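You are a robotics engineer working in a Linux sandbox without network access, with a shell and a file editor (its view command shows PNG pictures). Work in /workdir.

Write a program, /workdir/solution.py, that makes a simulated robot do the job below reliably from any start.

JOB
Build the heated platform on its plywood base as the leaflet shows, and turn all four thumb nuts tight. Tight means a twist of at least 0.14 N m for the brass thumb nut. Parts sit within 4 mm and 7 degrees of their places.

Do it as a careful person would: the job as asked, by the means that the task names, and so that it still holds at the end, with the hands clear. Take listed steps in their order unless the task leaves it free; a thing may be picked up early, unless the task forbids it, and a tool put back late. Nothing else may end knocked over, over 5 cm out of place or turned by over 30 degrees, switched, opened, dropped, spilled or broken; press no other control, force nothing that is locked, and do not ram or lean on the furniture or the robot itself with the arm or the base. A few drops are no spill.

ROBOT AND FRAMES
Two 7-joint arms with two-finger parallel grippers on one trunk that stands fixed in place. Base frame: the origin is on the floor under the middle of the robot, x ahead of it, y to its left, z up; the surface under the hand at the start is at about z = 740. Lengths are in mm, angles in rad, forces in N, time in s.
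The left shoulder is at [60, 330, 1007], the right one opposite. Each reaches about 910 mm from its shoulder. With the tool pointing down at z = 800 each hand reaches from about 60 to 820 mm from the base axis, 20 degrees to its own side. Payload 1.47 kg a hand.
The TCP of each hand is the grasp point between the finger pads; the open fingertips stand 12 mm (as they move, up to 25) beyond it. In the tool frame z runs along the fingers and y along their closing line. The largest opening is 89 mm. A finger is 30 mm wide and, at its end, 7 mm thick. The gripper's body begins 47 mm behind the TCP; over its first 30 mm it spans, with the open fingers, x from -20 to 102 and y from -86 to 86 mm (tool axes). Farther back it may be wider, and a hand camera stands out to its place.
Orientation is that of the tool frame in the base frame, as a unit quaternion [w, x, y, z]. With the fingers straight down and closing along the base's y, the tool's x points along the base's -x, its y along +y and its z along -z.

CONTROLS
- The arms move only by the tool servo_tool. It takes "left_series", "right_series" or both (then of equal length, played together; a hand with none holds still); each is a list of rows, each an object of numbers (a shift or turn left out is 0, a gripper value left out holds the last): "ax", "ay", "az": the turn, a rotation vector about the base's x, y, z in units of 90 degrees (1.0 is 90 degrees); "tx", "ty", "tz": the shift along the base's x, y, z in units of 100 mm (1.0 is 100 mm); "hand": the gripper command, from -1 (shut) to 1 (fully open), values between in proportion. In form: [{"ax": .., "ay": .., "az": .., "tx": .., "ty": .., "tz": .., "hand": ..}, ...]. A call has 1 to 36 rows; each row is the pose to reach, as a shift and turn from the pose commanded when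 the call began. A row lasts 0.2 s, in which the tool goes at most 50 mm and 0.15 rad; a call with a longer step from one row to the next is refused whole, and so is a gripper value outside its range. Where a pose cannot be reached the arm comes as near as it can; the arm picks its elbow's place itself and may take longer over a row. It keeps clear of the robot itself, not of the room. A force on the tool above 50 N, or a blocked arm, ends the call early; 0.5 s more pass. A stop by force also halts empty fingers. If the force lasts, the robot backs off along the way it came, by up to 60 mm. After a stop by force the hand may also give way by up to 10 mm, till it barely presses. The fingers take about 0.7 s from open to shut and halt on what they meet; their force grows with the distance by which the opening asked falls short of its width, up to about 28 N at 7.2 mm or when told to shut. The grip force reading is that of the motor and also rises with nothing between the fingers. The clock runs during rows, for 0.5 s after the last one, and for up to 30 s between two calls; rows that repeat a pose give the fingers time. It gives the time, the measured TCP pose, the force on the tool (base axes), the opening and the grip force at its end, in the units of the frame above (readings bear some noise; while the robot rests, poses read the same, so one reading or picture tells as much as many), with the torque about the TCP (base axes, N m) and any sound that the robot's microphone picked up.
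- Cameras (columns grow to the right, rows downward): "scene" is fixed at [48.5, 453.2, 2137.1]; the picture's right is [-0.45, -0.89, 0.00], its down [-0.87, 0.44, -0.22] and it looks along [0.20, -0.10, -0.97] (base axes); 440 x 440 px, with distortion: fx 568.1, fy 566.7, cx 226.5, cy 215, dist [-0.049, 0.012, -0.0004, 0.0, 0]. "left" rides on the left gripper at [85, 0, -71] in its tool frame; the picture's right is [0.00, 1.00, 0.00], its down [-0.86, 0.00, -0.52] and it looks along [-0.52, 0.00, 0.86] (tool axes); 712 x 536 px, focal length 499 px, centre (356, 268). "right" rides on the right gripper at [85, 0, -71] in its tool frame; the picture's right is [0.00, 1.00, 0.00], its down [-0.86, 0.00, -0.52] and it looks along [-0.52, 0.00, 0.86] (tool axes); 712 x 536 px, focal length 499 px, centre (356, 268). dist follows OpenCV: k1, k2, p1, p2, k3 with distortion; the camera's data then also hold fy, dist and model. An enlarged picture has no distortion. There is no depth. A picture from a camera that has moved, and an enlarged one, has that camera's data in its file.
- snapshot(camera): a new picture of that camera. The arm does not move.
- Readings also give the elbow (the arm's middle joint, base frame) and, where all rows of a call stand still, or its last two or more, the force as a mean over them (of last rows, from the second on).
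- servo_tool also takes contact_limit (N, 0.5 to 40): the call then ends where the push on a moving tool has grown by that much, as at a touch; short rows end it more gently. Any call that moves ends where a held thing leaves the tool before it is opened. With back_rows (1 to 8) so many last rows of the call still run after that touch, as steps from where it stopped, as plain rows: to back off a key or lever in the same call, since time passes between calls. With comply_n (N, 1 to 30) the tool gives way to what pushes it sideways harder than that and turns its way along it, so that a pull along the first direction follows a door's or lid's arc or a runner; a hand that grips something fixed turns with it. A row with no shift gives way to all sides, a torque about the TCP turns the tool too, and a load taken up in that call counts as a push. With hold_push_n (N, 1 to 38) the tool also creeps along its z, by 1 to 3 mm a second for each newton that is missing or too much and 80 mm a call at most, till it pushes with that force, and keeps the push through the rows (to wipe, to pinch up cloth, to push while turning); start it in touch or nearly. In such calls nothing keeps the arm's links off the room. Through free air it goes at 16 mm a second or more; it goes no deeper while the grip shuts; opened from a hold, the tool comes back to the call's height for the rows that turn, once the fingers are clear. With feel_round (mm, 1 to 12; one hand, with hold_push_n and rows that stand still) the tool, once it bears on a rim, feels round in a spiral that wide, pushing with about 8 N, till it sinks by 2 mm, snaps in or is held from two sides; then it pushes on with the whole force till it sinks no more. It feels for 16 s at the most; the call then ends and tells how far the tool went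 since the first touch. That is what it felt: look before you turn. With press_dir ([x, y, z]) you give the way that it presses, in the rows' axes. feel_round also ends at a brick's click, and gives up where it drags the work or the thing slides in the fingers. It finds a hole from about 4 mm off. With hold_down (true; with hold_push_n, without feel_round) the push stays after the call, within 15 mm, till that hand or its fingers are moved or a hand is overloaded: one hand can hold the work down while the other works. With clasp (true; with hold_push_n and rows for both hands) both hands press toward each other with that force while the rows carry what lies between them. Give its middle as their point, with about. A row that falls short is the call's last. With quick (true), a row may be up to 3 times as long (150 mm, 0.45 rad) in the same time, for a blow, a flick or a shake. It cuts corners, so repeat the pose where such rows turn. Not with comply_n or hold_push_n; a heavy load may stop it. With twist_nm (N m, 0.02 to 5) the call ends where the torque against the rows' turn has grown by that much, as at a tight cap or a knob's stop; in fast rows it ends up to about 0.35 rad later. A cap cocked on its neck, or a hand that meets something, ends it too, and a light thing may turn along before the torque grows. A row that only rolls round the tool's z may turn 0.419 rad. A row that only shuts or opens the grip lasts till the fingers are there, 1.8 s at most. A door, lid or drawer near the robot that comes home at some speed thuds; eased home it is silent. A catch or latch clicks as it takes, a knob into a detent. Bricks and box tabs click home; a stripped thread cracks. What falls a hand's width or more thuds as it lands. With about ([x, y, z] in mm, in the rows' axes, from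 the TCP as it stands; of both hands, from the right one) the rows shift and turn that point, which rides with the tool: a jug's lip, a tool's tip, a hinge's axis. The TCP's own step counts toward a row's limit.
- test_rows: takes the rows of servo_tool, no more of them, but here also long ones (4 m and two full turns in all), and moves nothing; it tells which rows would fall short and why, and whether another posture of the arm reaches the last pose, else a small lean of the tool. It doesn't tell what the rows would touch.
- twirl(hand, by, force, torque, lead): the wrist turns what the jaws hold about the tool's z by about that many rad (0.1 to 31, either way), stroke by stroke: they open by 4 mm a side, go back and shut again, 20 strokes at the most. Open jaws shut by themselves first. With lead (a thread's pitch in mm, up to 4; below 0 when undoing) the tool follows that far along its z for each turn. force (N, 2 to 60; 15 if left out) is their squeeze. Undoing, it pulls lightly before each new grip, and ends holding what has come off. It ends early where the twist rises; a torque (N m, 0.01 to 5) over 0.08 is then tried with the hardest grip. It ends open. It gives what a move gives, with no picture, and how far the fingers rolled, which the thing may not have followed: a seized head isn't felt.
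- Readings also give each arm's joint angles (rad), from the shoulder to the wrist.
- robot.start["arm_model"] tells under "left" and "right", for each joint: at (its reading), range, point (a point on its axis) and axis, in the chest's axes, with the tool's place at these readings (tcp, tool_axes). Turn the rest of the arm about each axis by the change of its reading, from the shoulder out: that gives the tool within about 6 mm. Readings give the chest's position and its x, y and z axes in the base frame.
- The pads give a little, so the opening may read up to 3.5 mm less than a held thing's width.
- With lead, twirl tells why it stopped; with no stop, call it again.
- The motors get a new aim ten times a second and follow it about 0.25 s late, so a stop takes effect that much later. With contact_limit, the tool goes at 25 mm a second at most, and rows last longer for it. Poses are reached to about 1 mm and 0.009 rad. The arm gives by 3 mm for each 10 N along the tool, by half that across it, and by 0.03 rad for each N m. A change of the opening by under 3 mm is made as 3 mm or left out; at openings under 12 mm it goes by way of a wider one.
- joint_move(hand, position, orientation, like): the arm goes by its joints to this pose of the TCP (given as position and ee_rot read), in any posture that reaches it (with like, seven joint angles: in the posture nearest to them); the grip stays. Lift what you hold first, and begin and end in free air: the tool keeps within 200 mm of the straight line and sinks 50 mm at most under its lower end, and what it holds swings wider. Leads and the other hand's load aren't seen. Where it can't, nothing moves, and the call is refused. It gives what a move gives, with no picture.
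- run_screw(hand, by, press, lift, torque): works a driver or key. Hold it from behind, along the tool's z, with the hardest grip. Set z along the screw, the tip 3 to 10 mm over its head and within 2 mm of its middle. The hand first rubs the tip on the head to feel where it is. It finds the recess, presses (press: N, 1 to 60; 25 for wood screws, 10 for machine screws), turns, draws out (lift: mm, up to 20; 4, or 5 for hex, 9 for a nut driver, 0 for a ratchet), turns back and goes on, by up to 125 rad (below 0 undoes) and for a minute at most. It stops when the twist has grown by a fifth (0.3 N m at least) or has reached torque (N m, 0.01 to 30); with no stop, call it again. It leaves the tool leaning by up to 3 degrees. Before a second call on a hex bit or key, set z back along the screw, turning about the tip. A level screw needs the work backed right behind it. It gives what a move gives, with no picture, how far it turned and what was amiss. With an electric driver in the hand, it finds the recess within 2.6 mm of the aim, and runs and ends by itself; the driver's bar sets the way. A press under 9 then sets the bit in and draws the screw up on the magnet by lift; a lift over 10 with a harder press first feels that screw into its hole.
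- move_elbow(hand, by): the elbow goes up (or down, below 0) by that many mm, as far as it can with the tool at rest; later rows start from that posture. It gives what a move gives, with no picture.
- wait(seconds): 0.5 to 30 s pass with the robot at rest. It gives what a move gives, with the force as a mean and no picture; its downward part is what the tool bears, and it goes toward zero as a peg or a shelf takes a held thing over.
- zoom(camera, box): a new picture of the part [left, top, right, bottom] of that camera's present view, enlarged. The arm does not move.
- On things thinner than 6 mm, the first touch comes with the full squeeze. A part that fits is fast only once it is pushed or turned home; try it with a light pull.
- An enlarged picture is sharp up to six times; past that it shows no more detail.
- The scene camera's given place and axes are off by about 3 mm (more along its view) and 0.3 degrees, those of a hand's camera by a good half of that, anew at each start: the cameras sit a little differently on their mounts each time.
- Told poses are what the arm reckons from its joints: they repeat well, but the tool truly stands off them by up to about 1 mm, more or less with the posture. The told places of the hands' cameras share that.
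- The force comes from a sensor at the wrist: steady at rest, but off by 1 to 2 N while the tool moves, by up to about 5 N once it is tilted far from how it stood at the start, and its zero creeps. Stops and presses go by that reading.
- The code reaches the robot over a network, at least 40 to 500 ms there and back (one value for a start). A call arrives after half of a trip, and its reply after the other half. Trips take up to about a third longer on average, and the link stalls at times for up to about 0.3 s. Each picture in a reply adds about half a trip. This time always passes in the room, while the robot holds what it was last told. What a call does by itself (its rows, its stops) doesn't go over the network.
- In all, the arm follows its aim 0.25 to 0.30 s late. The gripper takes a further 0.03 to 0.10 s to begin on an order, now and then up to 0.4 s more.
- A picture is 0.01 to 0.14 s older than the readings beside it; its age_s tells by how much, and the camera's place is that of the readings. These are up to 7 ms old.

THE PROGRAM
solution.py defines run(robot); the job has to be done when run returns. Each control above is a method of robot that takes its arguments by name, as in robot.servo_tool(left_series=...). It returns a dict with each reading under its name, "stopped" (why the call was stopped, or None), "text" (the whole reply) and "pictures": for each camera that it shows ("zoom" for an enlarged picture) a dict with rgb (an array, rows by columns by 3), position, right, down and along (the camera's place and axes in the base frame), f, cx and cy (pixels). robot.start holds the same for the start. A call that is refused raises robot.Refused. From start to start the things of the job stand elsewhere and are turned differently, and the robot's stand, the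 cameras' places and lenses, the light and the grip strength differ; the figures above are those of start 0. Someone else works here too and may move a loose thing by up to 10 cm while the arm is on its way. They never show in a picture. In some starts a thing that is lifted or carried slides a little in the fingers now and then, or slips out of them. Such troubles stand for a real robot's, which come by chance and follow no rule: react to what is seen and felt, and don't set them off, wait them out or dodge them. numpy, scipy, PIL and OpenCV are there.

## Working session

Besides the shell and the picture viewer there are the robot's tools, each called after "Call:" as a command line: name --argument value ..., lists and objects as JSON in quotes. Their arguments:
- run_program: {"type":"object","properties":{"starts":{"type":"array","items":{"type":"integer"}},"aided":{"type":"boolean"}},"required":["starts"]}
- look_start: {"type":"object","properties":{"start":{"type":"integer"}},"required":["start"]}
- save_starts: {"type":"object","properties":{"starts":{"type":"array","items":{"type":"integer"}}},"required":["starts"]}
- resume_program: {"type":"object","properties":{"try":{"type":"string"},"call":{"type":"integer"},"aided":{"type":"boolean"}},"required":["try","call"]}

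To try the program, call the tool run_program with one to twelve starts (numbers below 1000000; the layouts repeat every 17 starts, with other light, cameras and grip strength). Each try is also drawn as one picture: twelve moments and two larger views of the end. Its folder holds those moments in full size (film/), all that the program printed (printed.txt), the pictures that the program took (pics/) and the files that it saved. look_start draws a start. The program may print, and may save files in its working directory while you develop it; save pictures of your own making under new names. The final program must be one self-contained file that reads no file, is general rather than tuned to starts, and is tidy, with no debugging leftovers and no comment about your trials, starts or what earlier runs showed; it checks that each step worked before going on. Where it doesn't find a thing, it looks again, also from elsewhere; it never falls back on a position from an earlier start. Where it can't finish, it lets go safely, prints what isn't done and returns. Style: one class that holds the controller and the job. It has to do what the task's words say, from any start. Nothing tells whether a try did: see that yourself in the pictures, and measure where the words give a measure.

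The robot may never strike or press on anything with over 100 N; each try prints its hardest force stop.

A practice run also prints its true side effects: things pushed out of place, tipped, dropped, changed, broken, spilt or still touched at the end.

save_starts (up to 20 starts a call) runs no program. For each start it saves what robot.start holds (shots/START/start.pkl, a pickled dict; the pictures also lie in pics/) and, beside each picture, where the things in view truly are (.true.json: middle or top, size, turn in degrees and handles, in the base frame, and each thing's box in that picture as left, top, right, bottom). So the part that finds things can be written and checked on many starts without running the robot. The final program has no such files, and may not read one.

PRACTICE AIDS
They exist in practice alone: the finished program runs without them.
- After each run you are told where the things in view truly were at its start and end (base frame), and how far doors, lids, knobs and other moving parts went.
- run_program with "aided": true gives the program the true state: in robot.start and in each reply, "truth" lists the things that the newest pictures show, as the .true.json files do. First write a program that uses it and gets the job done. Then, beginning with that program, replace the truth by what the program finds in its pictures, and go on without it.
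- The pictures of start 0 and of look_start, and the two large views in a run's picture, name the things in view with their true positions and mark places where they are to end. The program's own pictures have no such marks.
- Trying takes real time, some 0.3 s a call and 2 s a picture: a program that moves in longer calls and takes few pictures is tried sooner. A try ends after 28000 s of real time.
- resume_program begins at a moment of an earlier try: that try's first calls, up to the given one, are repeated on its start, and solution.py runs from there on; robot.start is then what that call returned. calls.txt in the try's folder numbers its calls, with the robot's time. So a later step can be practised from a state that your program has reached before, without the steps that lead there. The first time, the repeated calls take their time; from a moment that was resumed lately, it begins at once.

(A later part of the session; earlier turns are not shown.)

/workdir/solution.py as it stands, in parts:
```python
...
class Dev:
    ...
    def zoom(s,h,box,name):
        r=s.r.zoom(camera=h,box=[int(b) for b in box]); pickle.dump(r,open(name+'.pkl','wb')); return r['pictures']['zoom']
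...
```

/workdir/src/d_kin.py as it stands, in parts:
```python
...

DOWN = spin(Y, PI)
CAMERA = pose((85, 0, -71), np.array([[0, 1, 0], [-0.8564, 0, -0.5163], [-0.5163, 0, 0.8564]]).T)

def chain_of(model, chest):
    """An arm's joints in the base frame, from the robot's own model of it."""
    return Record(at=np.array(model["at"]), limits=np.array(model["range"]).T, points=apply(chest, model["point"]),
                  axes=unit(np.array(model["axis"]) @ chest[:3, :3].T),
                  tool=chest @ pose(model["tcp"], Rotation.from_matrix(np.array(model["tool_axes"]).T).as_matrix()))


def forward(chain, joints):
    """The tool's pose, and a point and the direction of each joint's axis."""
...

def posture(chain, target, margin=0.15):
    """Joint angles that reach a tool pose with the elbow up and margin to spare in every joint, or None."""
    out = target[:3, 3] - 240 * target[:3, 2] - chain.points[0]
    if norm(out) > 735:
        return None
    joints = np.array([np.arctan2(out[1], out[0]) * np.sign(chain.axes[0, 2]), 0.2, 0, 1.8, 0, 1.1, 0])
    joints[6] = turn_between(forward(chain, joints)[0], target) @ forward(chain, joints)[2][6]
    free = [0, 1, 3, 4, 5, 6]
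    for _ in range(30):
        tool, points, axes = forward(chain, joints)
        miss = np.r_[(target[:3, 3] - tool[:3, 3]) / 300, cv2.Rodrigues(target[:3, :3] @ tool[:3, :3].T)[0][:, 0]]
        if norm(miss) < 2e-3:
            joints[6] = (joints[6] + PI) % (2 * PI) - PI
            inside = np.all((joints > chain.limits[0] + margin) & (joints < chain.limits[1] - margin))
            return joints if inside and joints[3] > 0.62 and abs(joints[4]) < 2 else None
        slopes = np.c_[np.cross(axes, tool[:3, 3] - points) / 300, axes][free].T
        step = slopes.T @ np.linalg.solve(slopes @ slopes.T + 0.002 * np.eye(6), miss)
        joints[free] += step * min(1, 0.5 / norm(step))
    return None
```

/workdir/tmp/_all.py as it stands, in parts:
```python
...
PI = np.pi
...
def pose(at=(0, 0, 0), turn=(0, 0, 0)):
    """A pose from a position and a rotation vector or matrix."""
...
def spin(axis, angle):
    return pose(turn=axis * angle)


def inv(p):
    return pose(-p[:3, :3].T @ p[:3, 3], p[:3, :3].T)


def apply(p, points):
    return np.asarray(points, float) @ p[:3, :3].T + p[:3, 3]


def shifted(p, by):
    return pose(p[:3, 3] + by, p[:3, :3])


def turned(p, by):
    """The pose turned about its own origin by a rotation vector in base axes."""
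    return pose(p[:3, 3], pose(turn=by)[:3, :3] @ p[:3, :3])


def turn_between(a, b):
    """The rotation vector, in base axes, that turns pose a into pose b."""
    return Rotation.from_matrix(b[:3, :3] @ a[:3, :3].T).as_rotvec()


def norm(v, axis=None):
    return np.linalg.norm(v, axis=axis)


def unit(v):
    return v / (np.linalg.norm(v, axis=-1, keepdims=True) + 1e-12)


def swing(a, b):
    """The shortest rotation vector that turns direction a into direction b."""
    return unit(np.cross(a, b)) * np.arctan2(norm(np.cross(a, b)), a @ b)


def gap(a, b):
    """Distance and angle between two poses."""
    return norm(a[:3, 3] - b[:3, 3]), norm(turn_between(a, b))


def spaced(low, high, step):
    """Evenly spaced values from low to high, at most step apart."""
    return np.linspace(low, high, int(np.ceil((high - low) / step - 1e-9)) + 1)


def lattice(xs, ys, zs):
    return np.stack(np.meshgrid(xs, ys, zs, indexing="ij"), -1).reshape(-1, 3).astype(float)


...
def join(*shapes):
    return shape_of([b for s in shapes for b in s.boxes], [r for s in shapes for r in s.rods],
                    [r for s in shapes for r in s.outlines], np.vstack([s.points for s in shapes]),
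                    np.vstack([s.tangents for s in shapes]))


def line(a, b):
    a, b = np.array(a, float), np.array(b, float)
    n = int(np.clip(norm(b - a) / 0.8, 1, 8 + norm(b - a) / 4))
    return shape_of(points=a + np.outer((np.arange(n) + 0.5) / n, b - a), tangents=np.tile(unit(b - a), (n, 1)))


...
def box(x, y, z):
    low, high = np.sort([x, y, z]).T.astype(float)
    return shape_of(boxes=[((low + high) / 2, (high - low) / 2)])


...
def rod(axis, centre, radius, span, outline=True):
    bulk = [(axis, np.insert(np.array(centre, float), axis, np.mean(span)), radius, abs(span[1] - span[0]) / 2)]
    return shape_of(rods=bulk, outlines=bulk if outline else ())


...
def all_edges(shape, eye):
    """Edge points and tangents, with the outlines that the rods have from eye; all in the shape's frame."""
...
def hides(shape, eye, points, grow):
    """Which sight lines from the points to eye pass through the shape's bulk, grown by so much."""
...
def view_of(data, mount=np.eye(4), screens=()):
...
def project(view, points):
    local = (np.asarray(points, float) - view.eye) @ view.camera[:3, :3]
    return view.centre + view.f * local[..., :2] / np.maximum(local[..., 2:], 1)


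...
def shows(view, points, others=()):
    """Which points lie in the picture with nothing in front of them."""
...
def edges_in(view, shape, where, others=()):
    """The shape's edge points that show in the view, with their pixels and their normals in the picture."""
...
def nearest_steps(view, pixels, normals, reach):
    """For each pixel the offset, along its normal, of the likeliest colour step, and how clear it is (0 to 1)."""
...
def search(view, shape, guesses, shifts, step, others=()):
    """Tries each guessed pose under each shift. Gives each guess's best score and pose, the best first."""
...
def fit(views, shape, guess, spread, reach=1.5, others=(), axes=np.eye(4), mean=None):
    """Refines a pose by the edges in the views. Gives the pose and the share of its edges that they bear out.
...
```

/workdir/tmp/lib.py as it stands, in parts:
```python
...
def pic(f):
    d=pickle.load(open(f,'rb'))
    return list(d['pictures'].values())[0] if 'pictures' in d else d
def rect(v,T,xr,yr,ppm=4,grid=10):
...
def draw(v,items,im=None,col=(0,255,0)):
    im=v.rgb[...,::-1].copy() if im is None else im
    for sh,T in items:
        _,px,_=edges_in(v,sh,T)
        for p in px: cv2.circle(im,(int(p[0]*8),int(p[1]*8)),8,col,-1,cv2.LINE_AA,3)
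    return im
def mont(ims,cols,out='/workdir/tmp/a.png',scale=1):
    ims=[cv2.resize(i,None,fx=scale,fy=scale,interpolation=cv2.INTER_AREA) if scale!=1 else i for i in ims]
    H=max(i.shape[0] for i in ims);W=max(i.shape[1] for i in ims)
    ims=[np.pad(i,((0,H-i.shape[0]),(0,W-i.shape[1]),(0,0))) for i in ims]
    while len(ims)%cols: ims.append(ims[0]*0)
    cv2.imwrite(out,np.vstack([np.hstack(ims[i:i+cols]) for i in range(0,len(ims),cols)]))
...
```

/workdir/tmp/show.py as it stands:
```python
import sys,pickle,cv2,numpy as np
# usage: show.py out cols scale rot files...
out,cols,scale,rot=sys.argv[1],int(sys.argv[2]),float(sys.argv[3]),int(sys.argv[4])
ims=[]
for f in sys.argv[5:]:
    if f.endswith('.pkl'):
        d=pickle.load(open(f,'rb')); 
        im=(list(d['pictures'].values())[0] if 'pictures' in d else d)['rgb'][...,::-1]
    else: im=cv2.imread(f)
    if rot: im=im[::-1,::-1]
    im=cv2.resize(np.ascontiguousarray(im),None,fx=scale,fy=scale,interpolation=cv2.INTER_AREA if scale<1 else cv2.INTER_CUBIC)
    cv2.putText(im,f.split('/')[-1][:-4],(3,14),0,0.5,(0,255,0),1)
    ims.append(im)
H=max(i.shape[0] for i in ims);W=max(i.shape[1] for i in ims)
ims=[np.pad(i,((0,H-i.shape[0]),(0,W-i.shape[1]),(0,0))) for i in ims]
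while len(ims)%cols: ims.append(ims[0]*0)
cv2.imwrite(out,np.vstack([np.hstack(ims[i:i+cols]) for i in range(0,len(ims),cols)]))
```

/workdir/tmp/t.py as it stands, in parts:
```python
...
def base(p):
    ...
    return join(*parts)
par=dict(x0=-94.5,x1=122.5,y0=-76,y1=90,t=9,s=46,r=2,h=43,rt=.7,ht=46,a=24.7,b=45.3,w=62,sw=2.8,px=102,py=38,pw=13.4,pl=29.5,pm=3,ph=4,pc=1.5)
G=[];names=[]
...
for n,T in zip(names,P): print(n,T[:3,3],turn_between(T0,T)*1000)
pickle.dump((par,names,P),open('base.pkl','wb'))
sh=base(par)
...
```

View /workdir/tmp/a.png

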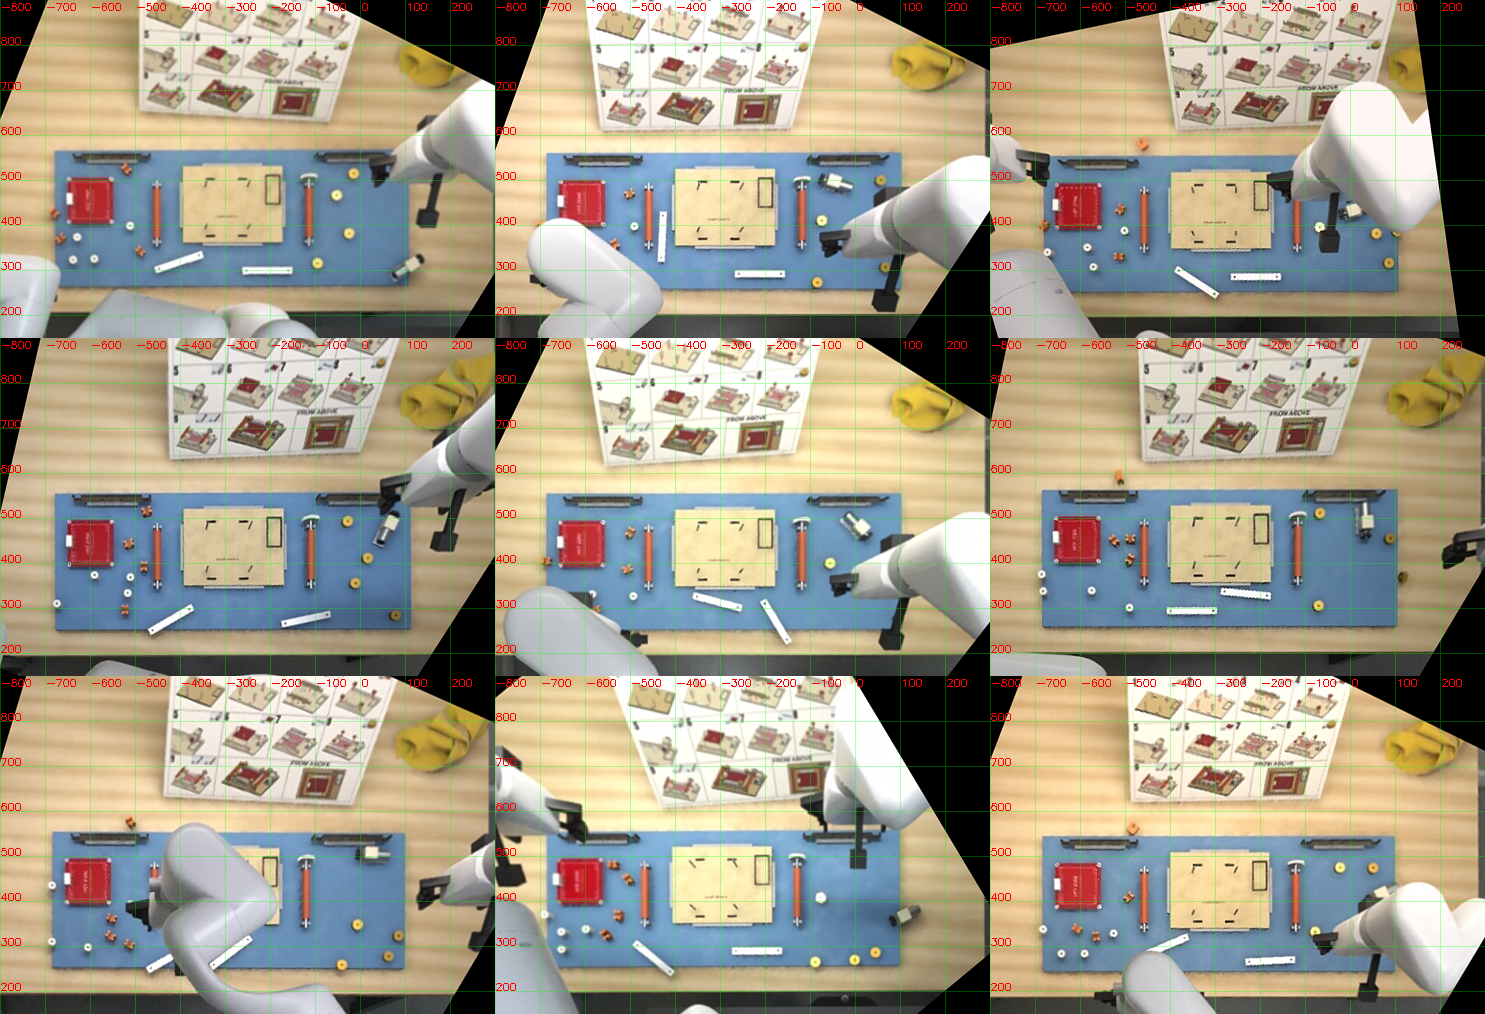

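```bash
cd /workdir
cat > src/f_arm.py <<'E'


class PlatformBuilder:
    """The controller and the job."""

    def __init__(self, robot):
        self.robot = robot
        self.readings = dict(robot.start)
        chest = pose(self.readings["chest position"], np.array(self.readings["chest axes"]).T)
        self.arms = []
        for side in ("left", "right"):
            arm = Record(side=side, chain=chain_of(robot.start["arm_model"][side], chest), mount=np.eye(4),
                         held=None, hold=None, aim=None, doubt=0.0)
            self.arms.append(arm)
            self.take_aim(arm)
        self.things = []
        self.base = None

    # -------------------------------------------------------------------------------------------------- readings

    def call(self, control, **arguments):
        reply = getattr(self.robot, control)(**arguments)
        self.readings.update(reply)
        return reply

    def reading(self, arm, name):
        return np.array(self.readings[f"{arm.side}_{name}"], float)

    def tool(self, arm):
        return pose(self.reading(arm, "position"), Rotation.from_quat(np.roll(self.reading(arm, "ee_rot"), -1)).as_matrix())

    def opening(self, arm):
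        return float(self.reading(arm, "opening"))

    # ---------------------------------------------------------------------------------------------------- motion

    def take_aim(self, arm):
        """After a move that ended by itself, the commanded pose is known only from where the tool stands."""
        arm.aim, arm.doubt = self.tool(arm), 1.0

    def play(self, arm, poses, width=None, **options):
        """Runs the poses as rows. Gives why the arm stopped early, or None."""
        while poses:
            count = next((k for k, p in enumerate(poses[:36]) if gap(arm.aim, p)[1] > 2.9), 36)
            rows = []
            for p in poses[:count]:
                steps = np.r_[(p[:3, 3] - arm.aim[:3, 3]) / 100, turn_between(arm.aim, p) / (PI / 2)]
                rows.append(dict(zip(("tx", "ty", "tz", "ax", "ay", "az"), map(float, steps))))
                if width is not None:
                    rows[-1]["hand"] = float(np.clip(2 * width / FULL_OPENING - 1, -1, 1))
            stopped = self.call("servo_tool", **{f"{arm.side}_series": rows}, **options)["stopped"]
            arm.aim, poses = poses[:count][-1], poses[count:]
            if stopped:
                self.take_aim(arm)
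                return stopped
        return None

    def move(self, arm, *targets, step=48.0, roll=None, width=None, **options):
        """Goes straight from target to target."""
        poses = [arm.aim]
        for target in targets:
            poses += path(poses[-1], target, step, roll)
        return self.play(arm, poses[1:], width, **options)
E
cat >> src/d_kin.py <<'E'


def roll_between(a, b):
    """The roll about the tool's z that is left of the turn from a to b once the z axes agree."""
    return turn_between(turned(a, swing(a[:3, 2], b[:3, 2])), b) @ b[:3, 2]


def path(a, b, step=48.0, roll=None):
    """Poses from a (left out) straight to b. The tool rolls the way round that comes nearest to roll."""
    lean, twist = swing(a[:3, 2], b[:3, 2]), roll_between(a, b)
    if roll is not None:
        twist += 2 * PI * round((roll - twist) / (2 * PI))
    count = 1 + int(max(gap(a, b)[0] / step, np.hypot(norm(lean), twist) / 0.145))
    return [turned(shifted(a, t * (b[:3, 3] - a[:3, 3])), t * lean) @ spin(Z, t * twist)
            for t in np.arange(1, count + 1) / count]


def roll_by_joints(chain, a, b):
    """How far the tool rolls as the joints go from a to b."""
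    tools = [forward(chain, a + t * (b - a))[0] for t in np.linspace(0, 1, 9)]
    return sum(map(roll_between, tools, tools[1:]))
E
sed -i 's/^DOWN = spin(Y, PI)/FULL_OPENING = 88.8\nDOWN = spin(Y, PI)/; s/pose((85, 0, -71)/pose((85, 0, -70)/; s/-0.8564, 0, -0.5163\], \[-0.5163, 0, 0.8564/-0.856, 0, -0.517], [-0.517, 0, 0.856/' src/d_kin.py
sed -i 's/def posture(chain, target, margin=0.15):/def posture(chain, target):/; s/ with the elbow up and margin to spare in every joint, or None/ with the elbow up and some room to spare in every joint, or None/; s/            inside = np.all((joints > chain.limits\[0\] + margin) \& (joints < chain.limits\[1\] - margin))/            inside = np.all((joints > chain.limits[0] + SPARE) \& (joints < chain.limits[1] - SPARE))/' src/d_kin.py
sed -i 's/^FULL_OPENING = 88.8/FULL_OPENING = 88.8\nSPARE = np.array([0.1, 0.1, 0.1, 0.04, 0.1, 0.1, 0.2])/' src/d_kin.py
cat > mk <<'E'
#!/bin/bash
cd /workdir; cat src/[a-y]_*.py > solution.py
if [ -n "$1" ]; then cat tmp/devbase.py "$1" >> solution.py; else cat src/z_*.py >> solution.py; fi
python3 -m py_compile solution.py && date
E
chmod +x mk
cat > tmp/devbase.py <<'E'


import pickle
np.set_printoptions(precision=2,suppress=True,linewidth=170)
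class Dev0(PlatformBuilder):
    def go(s,arm,T,**k):
        q=posture(arm.chain,T); roll=None if q is None else roll_by_joints(arm.chain,s.reading(arm,'joint angles'),q)
        st=s.move(arm,T,roll=roll,**k); e=gap(s.tool(arm),T)
        if st or e[0]>2 or e[1]>.02: print('go',T[:3,3],st,e,s.reading(arm,'joint angles'),q)
    def keep(s,arm,name,box=None):
        r=s.robot.snapshot(camera=arm.side) if box is None else s.robot.zoom(camera=arm.side,box=[int(b) for b in box])
        p=dict(list(r['pictures'].values())[0]); p['tool']=s.tool(arm); p['opening']=s.opening(arm); p['side']=arm.side
        p['tools']=[s.tool(a) for a in s.arms]; p['openings']=[s.opening(a) for a in s.arms]
        pickle.dump(p,open(name+'.pkl','wb')); return p
    def keepz(s,arm,name,P,w):
        v=Record(camera=s.tool(arm)@CAMERA,f=498.6,centre=np.array([356,268])); v.eye=v.camera[:3,3]
        u,y=project(v,P); u=np.clip(u,w,712-w); y=np.clip(y,.75*w,536-.75*w)
        return s.keep(arm,name,[u-w,y-.75*w,u+w,y+.75*w])
    def eye(s,arm,P,yaw,tilt,dist):
        R=spin(Z,yaw)@spin(Y,tilt)@DOWN; C=R@CAMERA
        s.go(arm,shifted(R,np.array(P)-(C[:3,2]-.15*C[:3,1])*dist-C[:3,3]))
    def grip(s,arm,w): s.play(arm,[arm.aim],w)
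E
cat > tmp/e1.py <<'E'
def run(robot):
    d=Dev0(robot); L,R=d.arms
    T=lambda p,yaw=0,tilt=0: pose(p)@spin(Z,yaw)@spin(Y,tilt)@DOWN
    d.go(L,T((400,600,950),1.57))
    for k,(yaw,tilt) in enumerate([(0,0),(1.57,0),(-1.57,0.2),(-2.5,0.2)]):
        d.eye(R,(423,230,760),yaw,tilt,250); d.keep(R,f'rb{k}')
    def fingers(a):
        for w in (89,60,35,16,0):
            d.grip(a,w); d.keep(a,f'f{a.side}{w}',[0,300,712,536] if w>50 else [178,268,534,536])
            if w in(89,35):
                d.keepz(a,f'f{a.side}{w}a',apply(d.tool(a),(0,-w/2-3,8)),110);d.keepz(a,f'f{a.side}{w}b',apply(d.tool(a),(0,w/2+3,8)),110)
        d.grip(a,89)
    d.go(R,T((400,-20,870),-1.57)); fingers(R)
    d.go(R,T((400,-200,1000),-1.57))
    for k,(yaw,tilt) in enumerate([(1.57,0),(3.14,0),(4.71,0.3)]):
        d.eye(L,(423,290,760),yaw,tilt,250); d.keep(L,f'lb{k}')
    d.go(L,T((423,250,870),4.71)); fingers(L)
    # look at left gripper from the side
    d.go(L,T((423,260,930),4.71)); P=(423,260,960)
    d.eye(R,P,1.57,-1.0,380); d.keep(R,'g0')
    d.grip(L,22); d.keep(R,'g1'); d.keepz(R,'g1z',(423,260,935),90)
    d.go(L,T((423,260,930),3.14)); d.keep(R,'g2')
    # wall
    d.go(L,T((531,552,850),4.71),width=25); d.move(L,T((531,552,795),4.71),contact_limit=5); d.grip(L,0); print('wall',d.opening(L),d.reading(L,'force'))
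    d.move(L,T((531,552,860),4.71)); d.keep(L,'hw'); d.keepz(L,'hwz',apply(d.tool(L),(40,0,15)),130)
    d.go(L,T((423,260,960),3.14)); d.keep(R,'w0'); d.keepz(R,'w1',(423,260,935),140);d.keepz(R,'w2',(458,260,925),40)
    d.go(L,T((423,260,960),4.2)); d.keepz(R,'w3',apply(d.tool(L),(-35,0,35)),40)
    d.go(L,T((531,552,860),4.71)); print(d.move(L,T((531,552,795),4.71),contact_limit=5),d.tool(L)[:3,3],d.reading(L,'force')); d.grip(L,25); d.move(L,T((531,552,860),4.71))
    # block
    y=np.radians(179); d.go(L,T((363,515,850),y),width=25); d.move(L,T((363,515,782),y),contact_limit=5); d.grip(L,0); print('block',d.opening(L))
    d.move(L,T((363,515,860),y)); d.keepz(L,'hb',apply(d.tool(L),(0,0,20)),90)
    d.go(L,T((423,260,1060),4.2)); d.keepz(R,'b1',apply(d.tool(L),(0,0,25)),40)
    d.go(L,T((363,515,850),y)); print(d.move(L,T((363,515,778),y),contact_limit=3),d.tool(L)[:3,3],d.reading(L,'force')); d.grip(L,25); d.move(L,T((363,515,860),y))
E
./mk tmp/e1.py
```

```text
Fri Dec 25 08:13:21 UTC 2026
```

Call:
run_program --starts '[12]'

```text
start 12: the program ran to its end; ended at 155 s after 87 calls; force stops 0; side effects: none; picture: runs/007_start12/film.png
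truly, at the start (base frame, mm): platform wall middle [531.0, 552.0, 767.0], turned -90.0 degrees; clamp bar middle [270.0, 440.0, 755.0], turned 50.0 degrees; idler roller middle [408.0, 455.0, 769.0], turned -90.0 degrees; platform wall middle [531.0, 28.0, 767.0], turned -90.0 degrees; clamp bar middle [285.0, 214.0, 755.0], turned -90.0 degrees; geared roller middle [413.0, 125.0, 769.0], turned -90.0 degrees; nylon spacer middle [327.0, 635.0, 761.0], turned -14.0 degrees; bearing block middle [473.0, 525.0, 761.0], turned -90.0 degrees; nylon spacer middle [364.0, 671.0, 761.0], turned 49.0 degrees; bearing block middle [441.0, 493.0, 761.0], turned -147.0 degrees; nylon spacer middle [289.0, 635.0, 761.0], turned -90.0 degrees; bearing block middle [363.0, 515.0, 761.0], turned -1.0 degrees; nylon spacer middle [332.0, 582.0, 761.0], turned -128.0 degrees; bearing block middle [321.0, 542.0, 761.0], turned 35.0 degrees; platform heater middle [439.0, 600.0, 768.0], turned -90.0 degrees; roller motor middle [360.0, -108.0, 764.0], turned 25.0 degrees
truly, at the end (base frame, mm): platform wall middle [446.0, 375.0, 762.0], turned -152.0 degrees; clamp bar middle [270.0, 440.0, 755.0], turned 50.0 degrees; idler roller middle [408.0, 455.0, 769.0], turned -90.0 degrees; platform wall middle [531.0, 28.0, 767.0], turned -90.0 degrees; clamp bar middle [285.0, 214.0, 755.0], turned -90.0 degrees; geared roller middle [413.0, 125.0, 769.0], turned -90.0 degrees; nylon spacer middle [327.0, 635.0, 761.0], turned -13.0 degrees; bearing block middle [473.0, 525.0, 761.0], turned -90.0 degrees; nylon spacer middle [364.0, 671.0, 761.0], turned 49.0 degrees; bearing block middle [441.0, 493.0, 761.0], turned -147.0 degrees; nylon spacer middle [289.0, 635.0, 761.0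], turned -90.0 degrees; bearing block middle [363.0, 515.0, 761.0], turned -1.0 degrees; nylon spacer middle [332.0, 582.0, 761.0], turned -128.0 degrees; bearing block middle [321.0, 542.0, 761.0], turned 35.0 degrees; platform heater middle [439.0, 600.0, 768.0], turned -90.0 degrees; roller motor middle [360.0, -108.0, 764.0], turned 25.0 degrees
wall 4.8 [0.4 0.4 0.3]
go [423. 260. 960.] stopped in row 10 (left hand): the held thing left the tool; the commanded pose is now the measured one (np.float64(42.64246709560785), np.float64(0.21190725521612586)) [-0.2  -0.3   0.27  2.4   0.09  1.03  0.22] [ 0.19 -0.33  0.    2.39  0.    1.08  0.19]
None [531.2 552.6 795.6] [0.2 0.1 0.1]
block 12.9
stopped in row 2 (left hand): the force on the tool changed by as much as was asked; the commanded pose now lies on the row's line, as far along as the tool got [363.4 514.8 781.5] [0.3 0.2 0.9]
```

```bash
cd /workdir; python3 tmp/show.py tmp/a.png 3 0.7 0 runs/007_start12/{g0,g1,g2,hw,hwz,w0,hb,b1,fleft89}.pkl; sed -n 56,72p runs/007_start12/calls.txt | tr '\n' ';'
```

```text
56 95.1 s servo_tool;57 95.8 s snapshot;58 96.5 s zoom;59 100.0 s servo_tool;60 100.5 s snapshot;61 104.0 s servo_tool;62 107.3 s servo_tool;63 108.9 s servo_tool;64 110.5 s servo_tool;65 111.0 s snapshot;66 111.8 s zoom;67 115.0 s servo_tool;68 115.6 s snapshot;69 116.4 s zoom;70 117.1 s zoom;71 119.6 s servo_tool;72 120.1 s zoom;
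```

View /workdir/tmp/a.png

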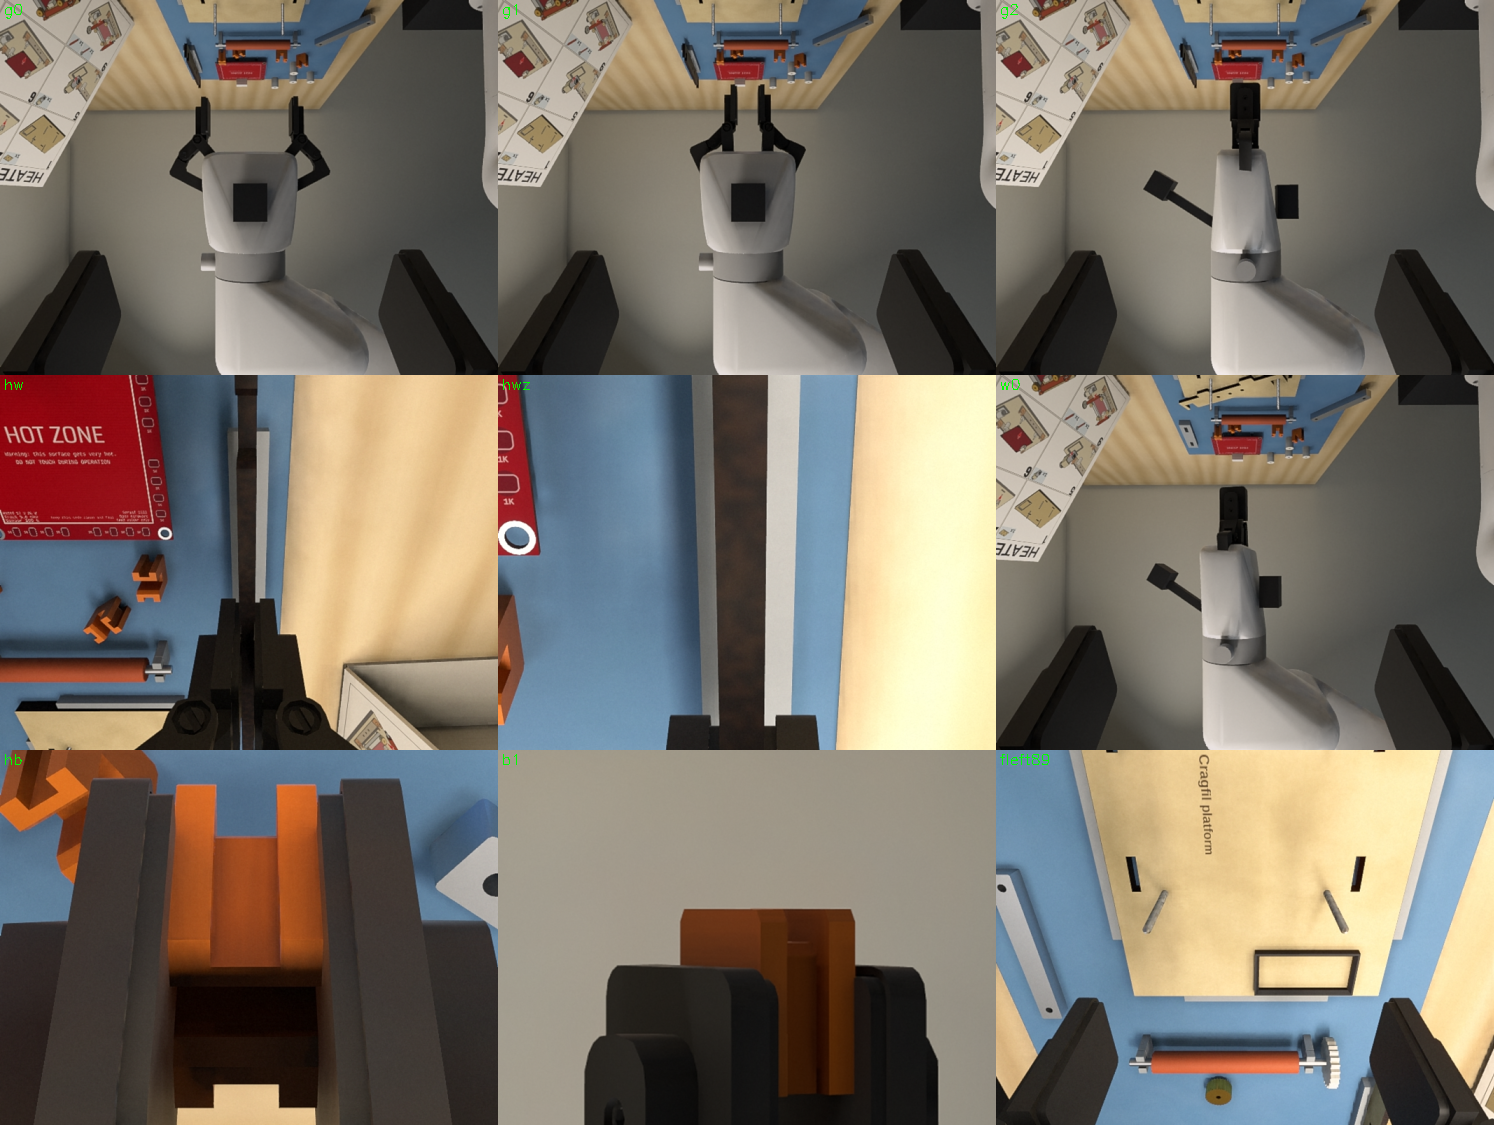

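```bash
cd /workdir/tmp; cat >> lib.py <<'E'
def tview(p,mount=np.eye(4)):
    "view whose camera is derived from the tool position"
    v=view_of(p); T=pose(p['tool'][:3,3],v.camera[:3,:3]@CAMERA[:3,:3].T); v.tool=T
    v.camera=T@CAMERA@mount; v.eye=v.camera[:3,3]; return v
E
cat > cal2.py <<'E'
from lib import *
from scipy.optimize import least_squares
exec(open('t.py').read().split('par=dict')[0])
par,_,_=pickle.load(open('base.pkl','rb')); sh=base(par)
T0=pose([423,304,759],[0,0,-PI/2]); out={}
for side,files in(('left',['lb0','lb1','lb2','fleft89']),('right',['rb0','rb1','rb2','rb3'])):
    obs=[]
    for gi,n in enumerate(files):
        v=tview(pic(f'/workdir/runs/007_start12/{n}.pkl'))
        T=search(v,sh,[T0],lattice(spaced(-6,6,1),spaced(-6,6,1),[-3,0,3]),1)[0][1]
        T,s=fit([v],sh,T,(3,3,3,.006,.006,.006),2.5); print(n,T[:3,3],s,v.f)
        pts,px,nr=edges_in(v,sh,T); off,cl=nearest_steps(v,px,nr,3); m=cl>0.6
        obs.append((gi,v,apply(inv(T),pts[m]),px[m]+off[m,None]*nr[m],nr[m]))
    def res(x):
        M=pose(x[:3],x[3:6]/1000); B=pose([423,304,759]+x[6:9],x[9:12]/1000)@spin(Z,-PI/2); o=[]
        for gi,v,pts,px,nr in obs:
            e=x[12+6*gi:18+6*gi]; C=turned(shifted(v.camera,e[:3]),e[3:]/1000)@M
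            L=apply(inv(C)@B,pts); o.append(np.sum((v.centre+v.f*L[:,:2]/L[:,2:]-px)*nr,1)/1.5)
        return np.concatenate(o+[x[12:]/np.tile([.2,.2,.2,.5,.5,.5],len(files)),x[8:11]/[.7,2,2]])
    r=least_squares(res,np.zeros(12+6*len(files)),loss='soft_l1'); print(side,'M',r.x[:6],'B',r.x[6:12],r.x[12:].reshape(-1,6).std(0),np.sqrt(np.diag(np.linalg.inv(r.jac.T@r.jac)))[:6])
    out[side]=pose(r.x[:3],r.x[3:6]/1000)
pickle.dump(out,open('mount12.pkl','wb'))
ims=[]
for n,T,xr in(('g1z',None,0),('g0',None,0),('g2',None,0)):
    p=pic(f'/workdir/runs/007_start12/{n}.pkl'); v=tview(p,out['right']); L=p['tools'][0]
    A=np.array([[0,1,0],[0,0,-1],[-1,0,0]]).T if n!='g2' else np.array([[1,0,0],[0,0,-1],[0,1,0]]).T
    ims.append(rect(v,L@pose((0,0,0),A),(-55,55),(-30,70),5,5) if n=='g1z' else rect(v,L@pose((0,0,0),A),(-110,110),(-30,200),2.2,20))
mont(ims,3)
mont([pic(f'/workdir/runs/007_start12/{n}.pkl')['rgb'][...,::-1]**0.6*255**.4 for n in('fright89a','fright35a','fright16','fright0')],2,'b.png',0.8)
E
python3 cal2.py
```

```text
lb0 [422.949 306.126 756.152] 0.8874074074074074 498.6
lb1 [420.294 302.784 756.504] 0.9030226700251889 498.6
lb2 [422.809 300.825 755.793] 0.889920424403183 498.6
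fleft89 [422.543 299.845 756.506] 0.7859649122807018 498.6
left M [ 1.166 -0.424 -3.636  3.17  -5.055  4.131] B [ 0.061 -1.129  0.154  0.411  0.102 -6.738] [0.132 0.108 0.213 0.145 0.226 0.087] [0.409 0.366 0.557 0.806 2.369 4.404]
rb0 [423.144 301.979 760.072] 0.9250302297460702 498.6
rb1 [422.084 303.47  760.092] 0.9111111111111111 498.6
rb2 [421.807 300.922 758.966] 0.9327902240325866 498.6
rb3 [421.599 301.15  759.701] 0.884493670886076 498.6
right M [ 0.137 -0.466  0.016  3.305 -0.915  2.951] B [-0.702 -1.898  0.324 -1.018  1.132  1.126] [0.211 0.162 0.211 0.178 0.193 0.373] [ 1.009  0.439  0.709  0.862  5.565 11.06 ][ WARN:0@3.469] global loadsave.cpp:1063 imwrite_ Unsupported depth image for selected encoder is fallbacked to CV_8U.
```

View /workdir/tmp/a.png

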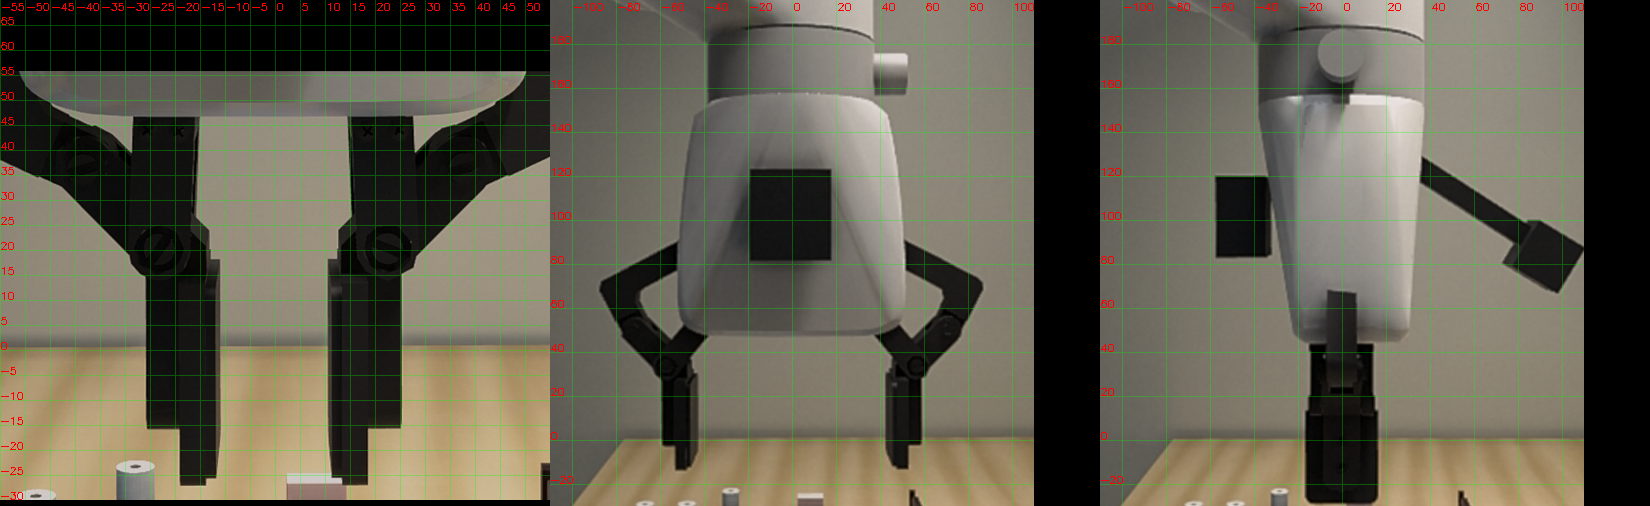

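View /workdir/tmp/b.png

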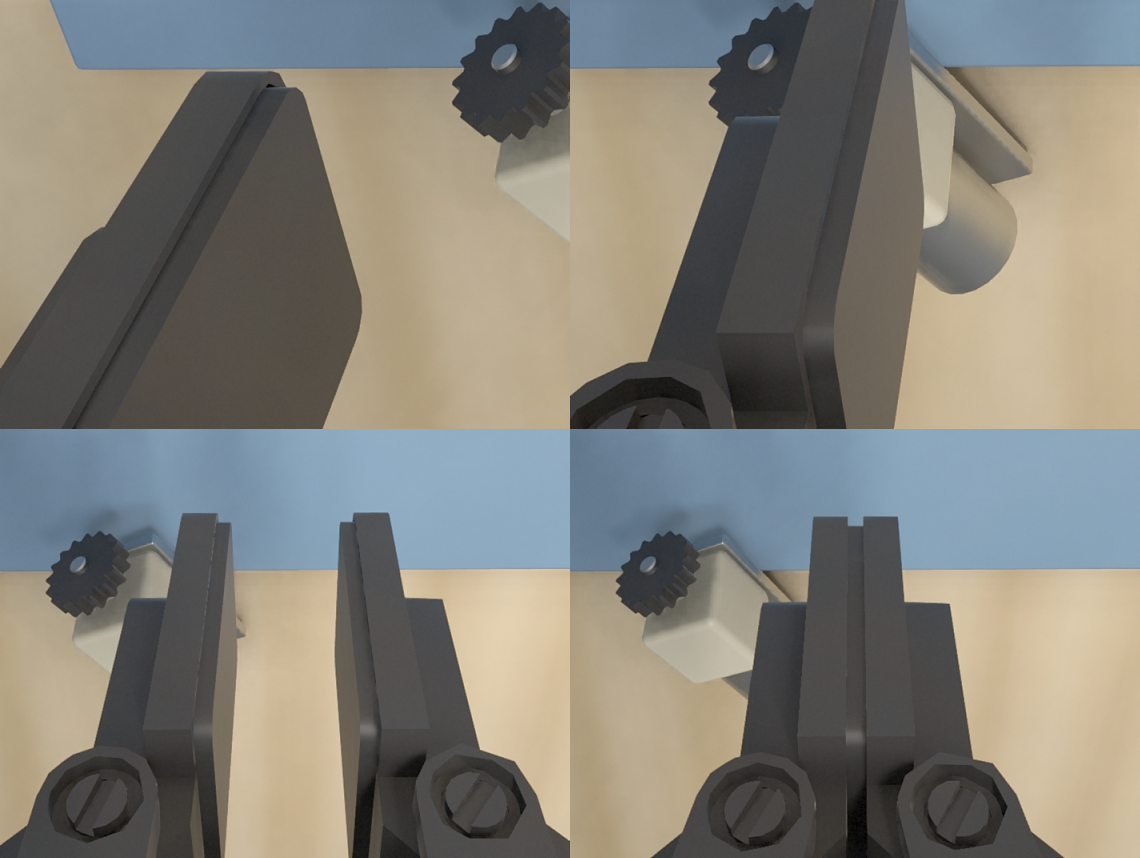

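```bash
cd /workdir/tmp; cat > fing.py <<'E'
from lib import *
from scipy.optimize import least_squares
def finger(p,w,tip):
    out=[]
    for s in(-1,1):
        g=w/2+p['g']; y=lambda t:s*(g+t)
        for hw,end,r,a,b in((p['px'],tip-p['pz'],p['pr'],0,p['t0']),(p['qx'],tip,p['qr'],p['t0'],p['t1']),(p['sx'],tip-p['sz'],p['sr'],p['t1'],p['t2'])):
            out+=[box((-hw,hw),(y(a),y(b)),(tip-40,end-r)),box((r-hw,hw-r),(y(a),y(b)),(end-r,end)),rod(1,(hw-r,end-r),r,(y(a),y(b)))]
            if a==0: out+=[line((-hw,y(0),end-r-1),(-hw,y(0),end-r-21.1)),line((r+1-hw,y(0),end),(r+21.1-hw,y(0),end))]
            else: out+=[line((hw,y(b),end-r-1),(hw,y(b),end-r-21.1))]
    return join(*out)
if __name__=='__main__':
  p=dict(g=0,px=15,pz=1,pr=3,t0=1.5,qx=16,qr=4,t1=7.5,sx=9,sz=11,sr=3,t2=14,z89=12,z60=20.5,z35=24.3,z16=25.3,z0=25,g89=0,g60=0,g35=0,g16=0,g0=0)
  M0=pickle.load(open('mount12.pkl','rb')); M0['left']=pose((0.5,-.7,-3.5),np.array([2.5,-.4,-1.5])/1000)
  D=[]
  for f in sorted(glob.glob('/workdir/runs/007_start12/f[lr]*.pkl')):
    d=pic(f); w=int(''.join(c for c in f.split('/')[-1] if c.isdigit())); v=view_of(d); v.camera=CAMERA.copy(); v.eye=v.camera[:3,3]; D.append((d['side'],w,d['opening'],v,f))
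  print([(a,b,c) for a,b,c,_,_ in D])
  keys=list(p); x=np.zeros(len(keys)+12); 
  def unpack(x):
    q={k:p[k]+x[i] for i,k in enumerate(keys)}; M={s:M0[s]@pose(x[len(keys)+6*i:][:3],x[len(keys)+6*i+3:][:3]/1000) for i,s in enumerate(('left','right'))}
    return q,M
  for rc in(2,1.5,1,.6,.4,.3):
    q,M=unpack(x); obs=[]
    for s,w,o,v,f in D:
        v.camera=CAMERA@M[s]; v.eye=v.camera[:3,3]; sh=finger(q,o+2*q[f'g{w}'],q[f'z{w}'])
        P,tg=all_edges(sh,v.eye); m=~hides(sh,v.eye,P,-.1)&shows(v,P); px=project(v,P[m]); nr=unit(project(v,P[m]+.1*tg[m])-px)[:,::-1]*[-1,1]
        sc=v.f/100; off,cl=nearest_steps(v,px,nr,max(3,rc*sc)); k=cl>0.6; m[m]=k
        obs.append((m,px[k]+off[k,None]*nr[k],nr[k],sc,len(P)))
    def res(x):
        q,M=unpack(x); out=[]; cache={}
        for (s,w,o,v,f),(m,px,nr,sc,n) in zip(D,obs):
            v.camera=CAMERA@M[s]; v.eye=v.camera[:3,3]
            if (s,w) not in cache: cache[s,w]=all_edges(finger(q,o+2*q[f'g{w}'],q[f'z{w}']),v.eye)[0]
            P=cache[s,w]
            out.append(np.sum((project(v,P[m])-px)*nr,1)/sc/(rc/4) if len(P)==n else np.zeros(m.sum()))
        pr=np.array([.1 if k[0]=='g' else 1.5 for k in keys]+[.3,.3,.3,1,1,2]+[.5,.4,.5,1,3,3])
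        return np.concatenate(out+[x/pr])
    r=least_squares(res,x,loss='cauchy',max_nfev=3,diff_step=None); x=r.x
    print(rc,np.median(np.abs(r.fun))*rc/4)
  q,M=unpack(x); print({k:round(float(v),2) for k,v in q.items()})
  for s in M: print(s,M[s][:3,3],turn_between(np.eye(4),M[s])*1000)
  ims=[]
  for s,w,o,v,f in D:
    if f[-13:-4] in('fright89a','/fright16','2/fleft60','/fleft89b'):
        v.camera=CAMERA@M[s]; v.eye=v.camera[:3,3]; ims.append(draw(v,[(finger(q,o+2*q[f'g{w}'],q[f'z{w}']),np.eye(4))],(v.rgb[...,::-1]**0.6*255**.4).astype(np.uint8).copy()))
  mont(ims,2,scale=0.8)
E
time python3 fing.py
```

```text
[('left', 0, 0.0), ('left', 16, 16.0), ('left', 35, 34.7), ('left', 35, 34.7), ('left', 35, 34.7), ('left', 60, 59.9), ('left', 89, 88.8), ('left', 89, 88.8), ('left', 89, 88.8), ('right', 0, 0.0), ('right', 16, 16.0), ('right', 35, 34.7), ('right', 35, 34.7), ('right', 35, 34.7), ('right', 60, 59.9), ('right', 89, 88.8), ('right', 89, 88.8), ('right', 89, 88.8)]
2 0.10444508588766152
1.5 0.05728465478671515
1 0.04178139513616862
0.6 0.03887420072632572
0.4 0.03865737030153274
0.3 0.03841099756272837
{'g': -0.0, 'px': 14.57, 'pz': 1.24, 'pr': 2.75, 't0': 1.5, 'qx': 16.05, 'qr': 4.22, 't1': 6.84, 'sx': 7.76, 'sz': 10.0, 'sr': 2.4, 't2': 14.04, 'z89': 12.25, 'z60': 21.05, 'z35': 24.66, 'z16': 25.29, 'z0': 24.3, 'g89': 0.0, 'g60': -0.03, 'g35': 0.16, 'g16': 0.02, 'g0': -0.72}
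left [ 0.496 -0.428 -3.819] [ 2.446 -0.392 -1.333]
right [ 0.049 -0.48   0.081] [ 3.32  -0.974  2.881]
real	0m19.301s
user	0m17.811s
sys	0m1.170s
```

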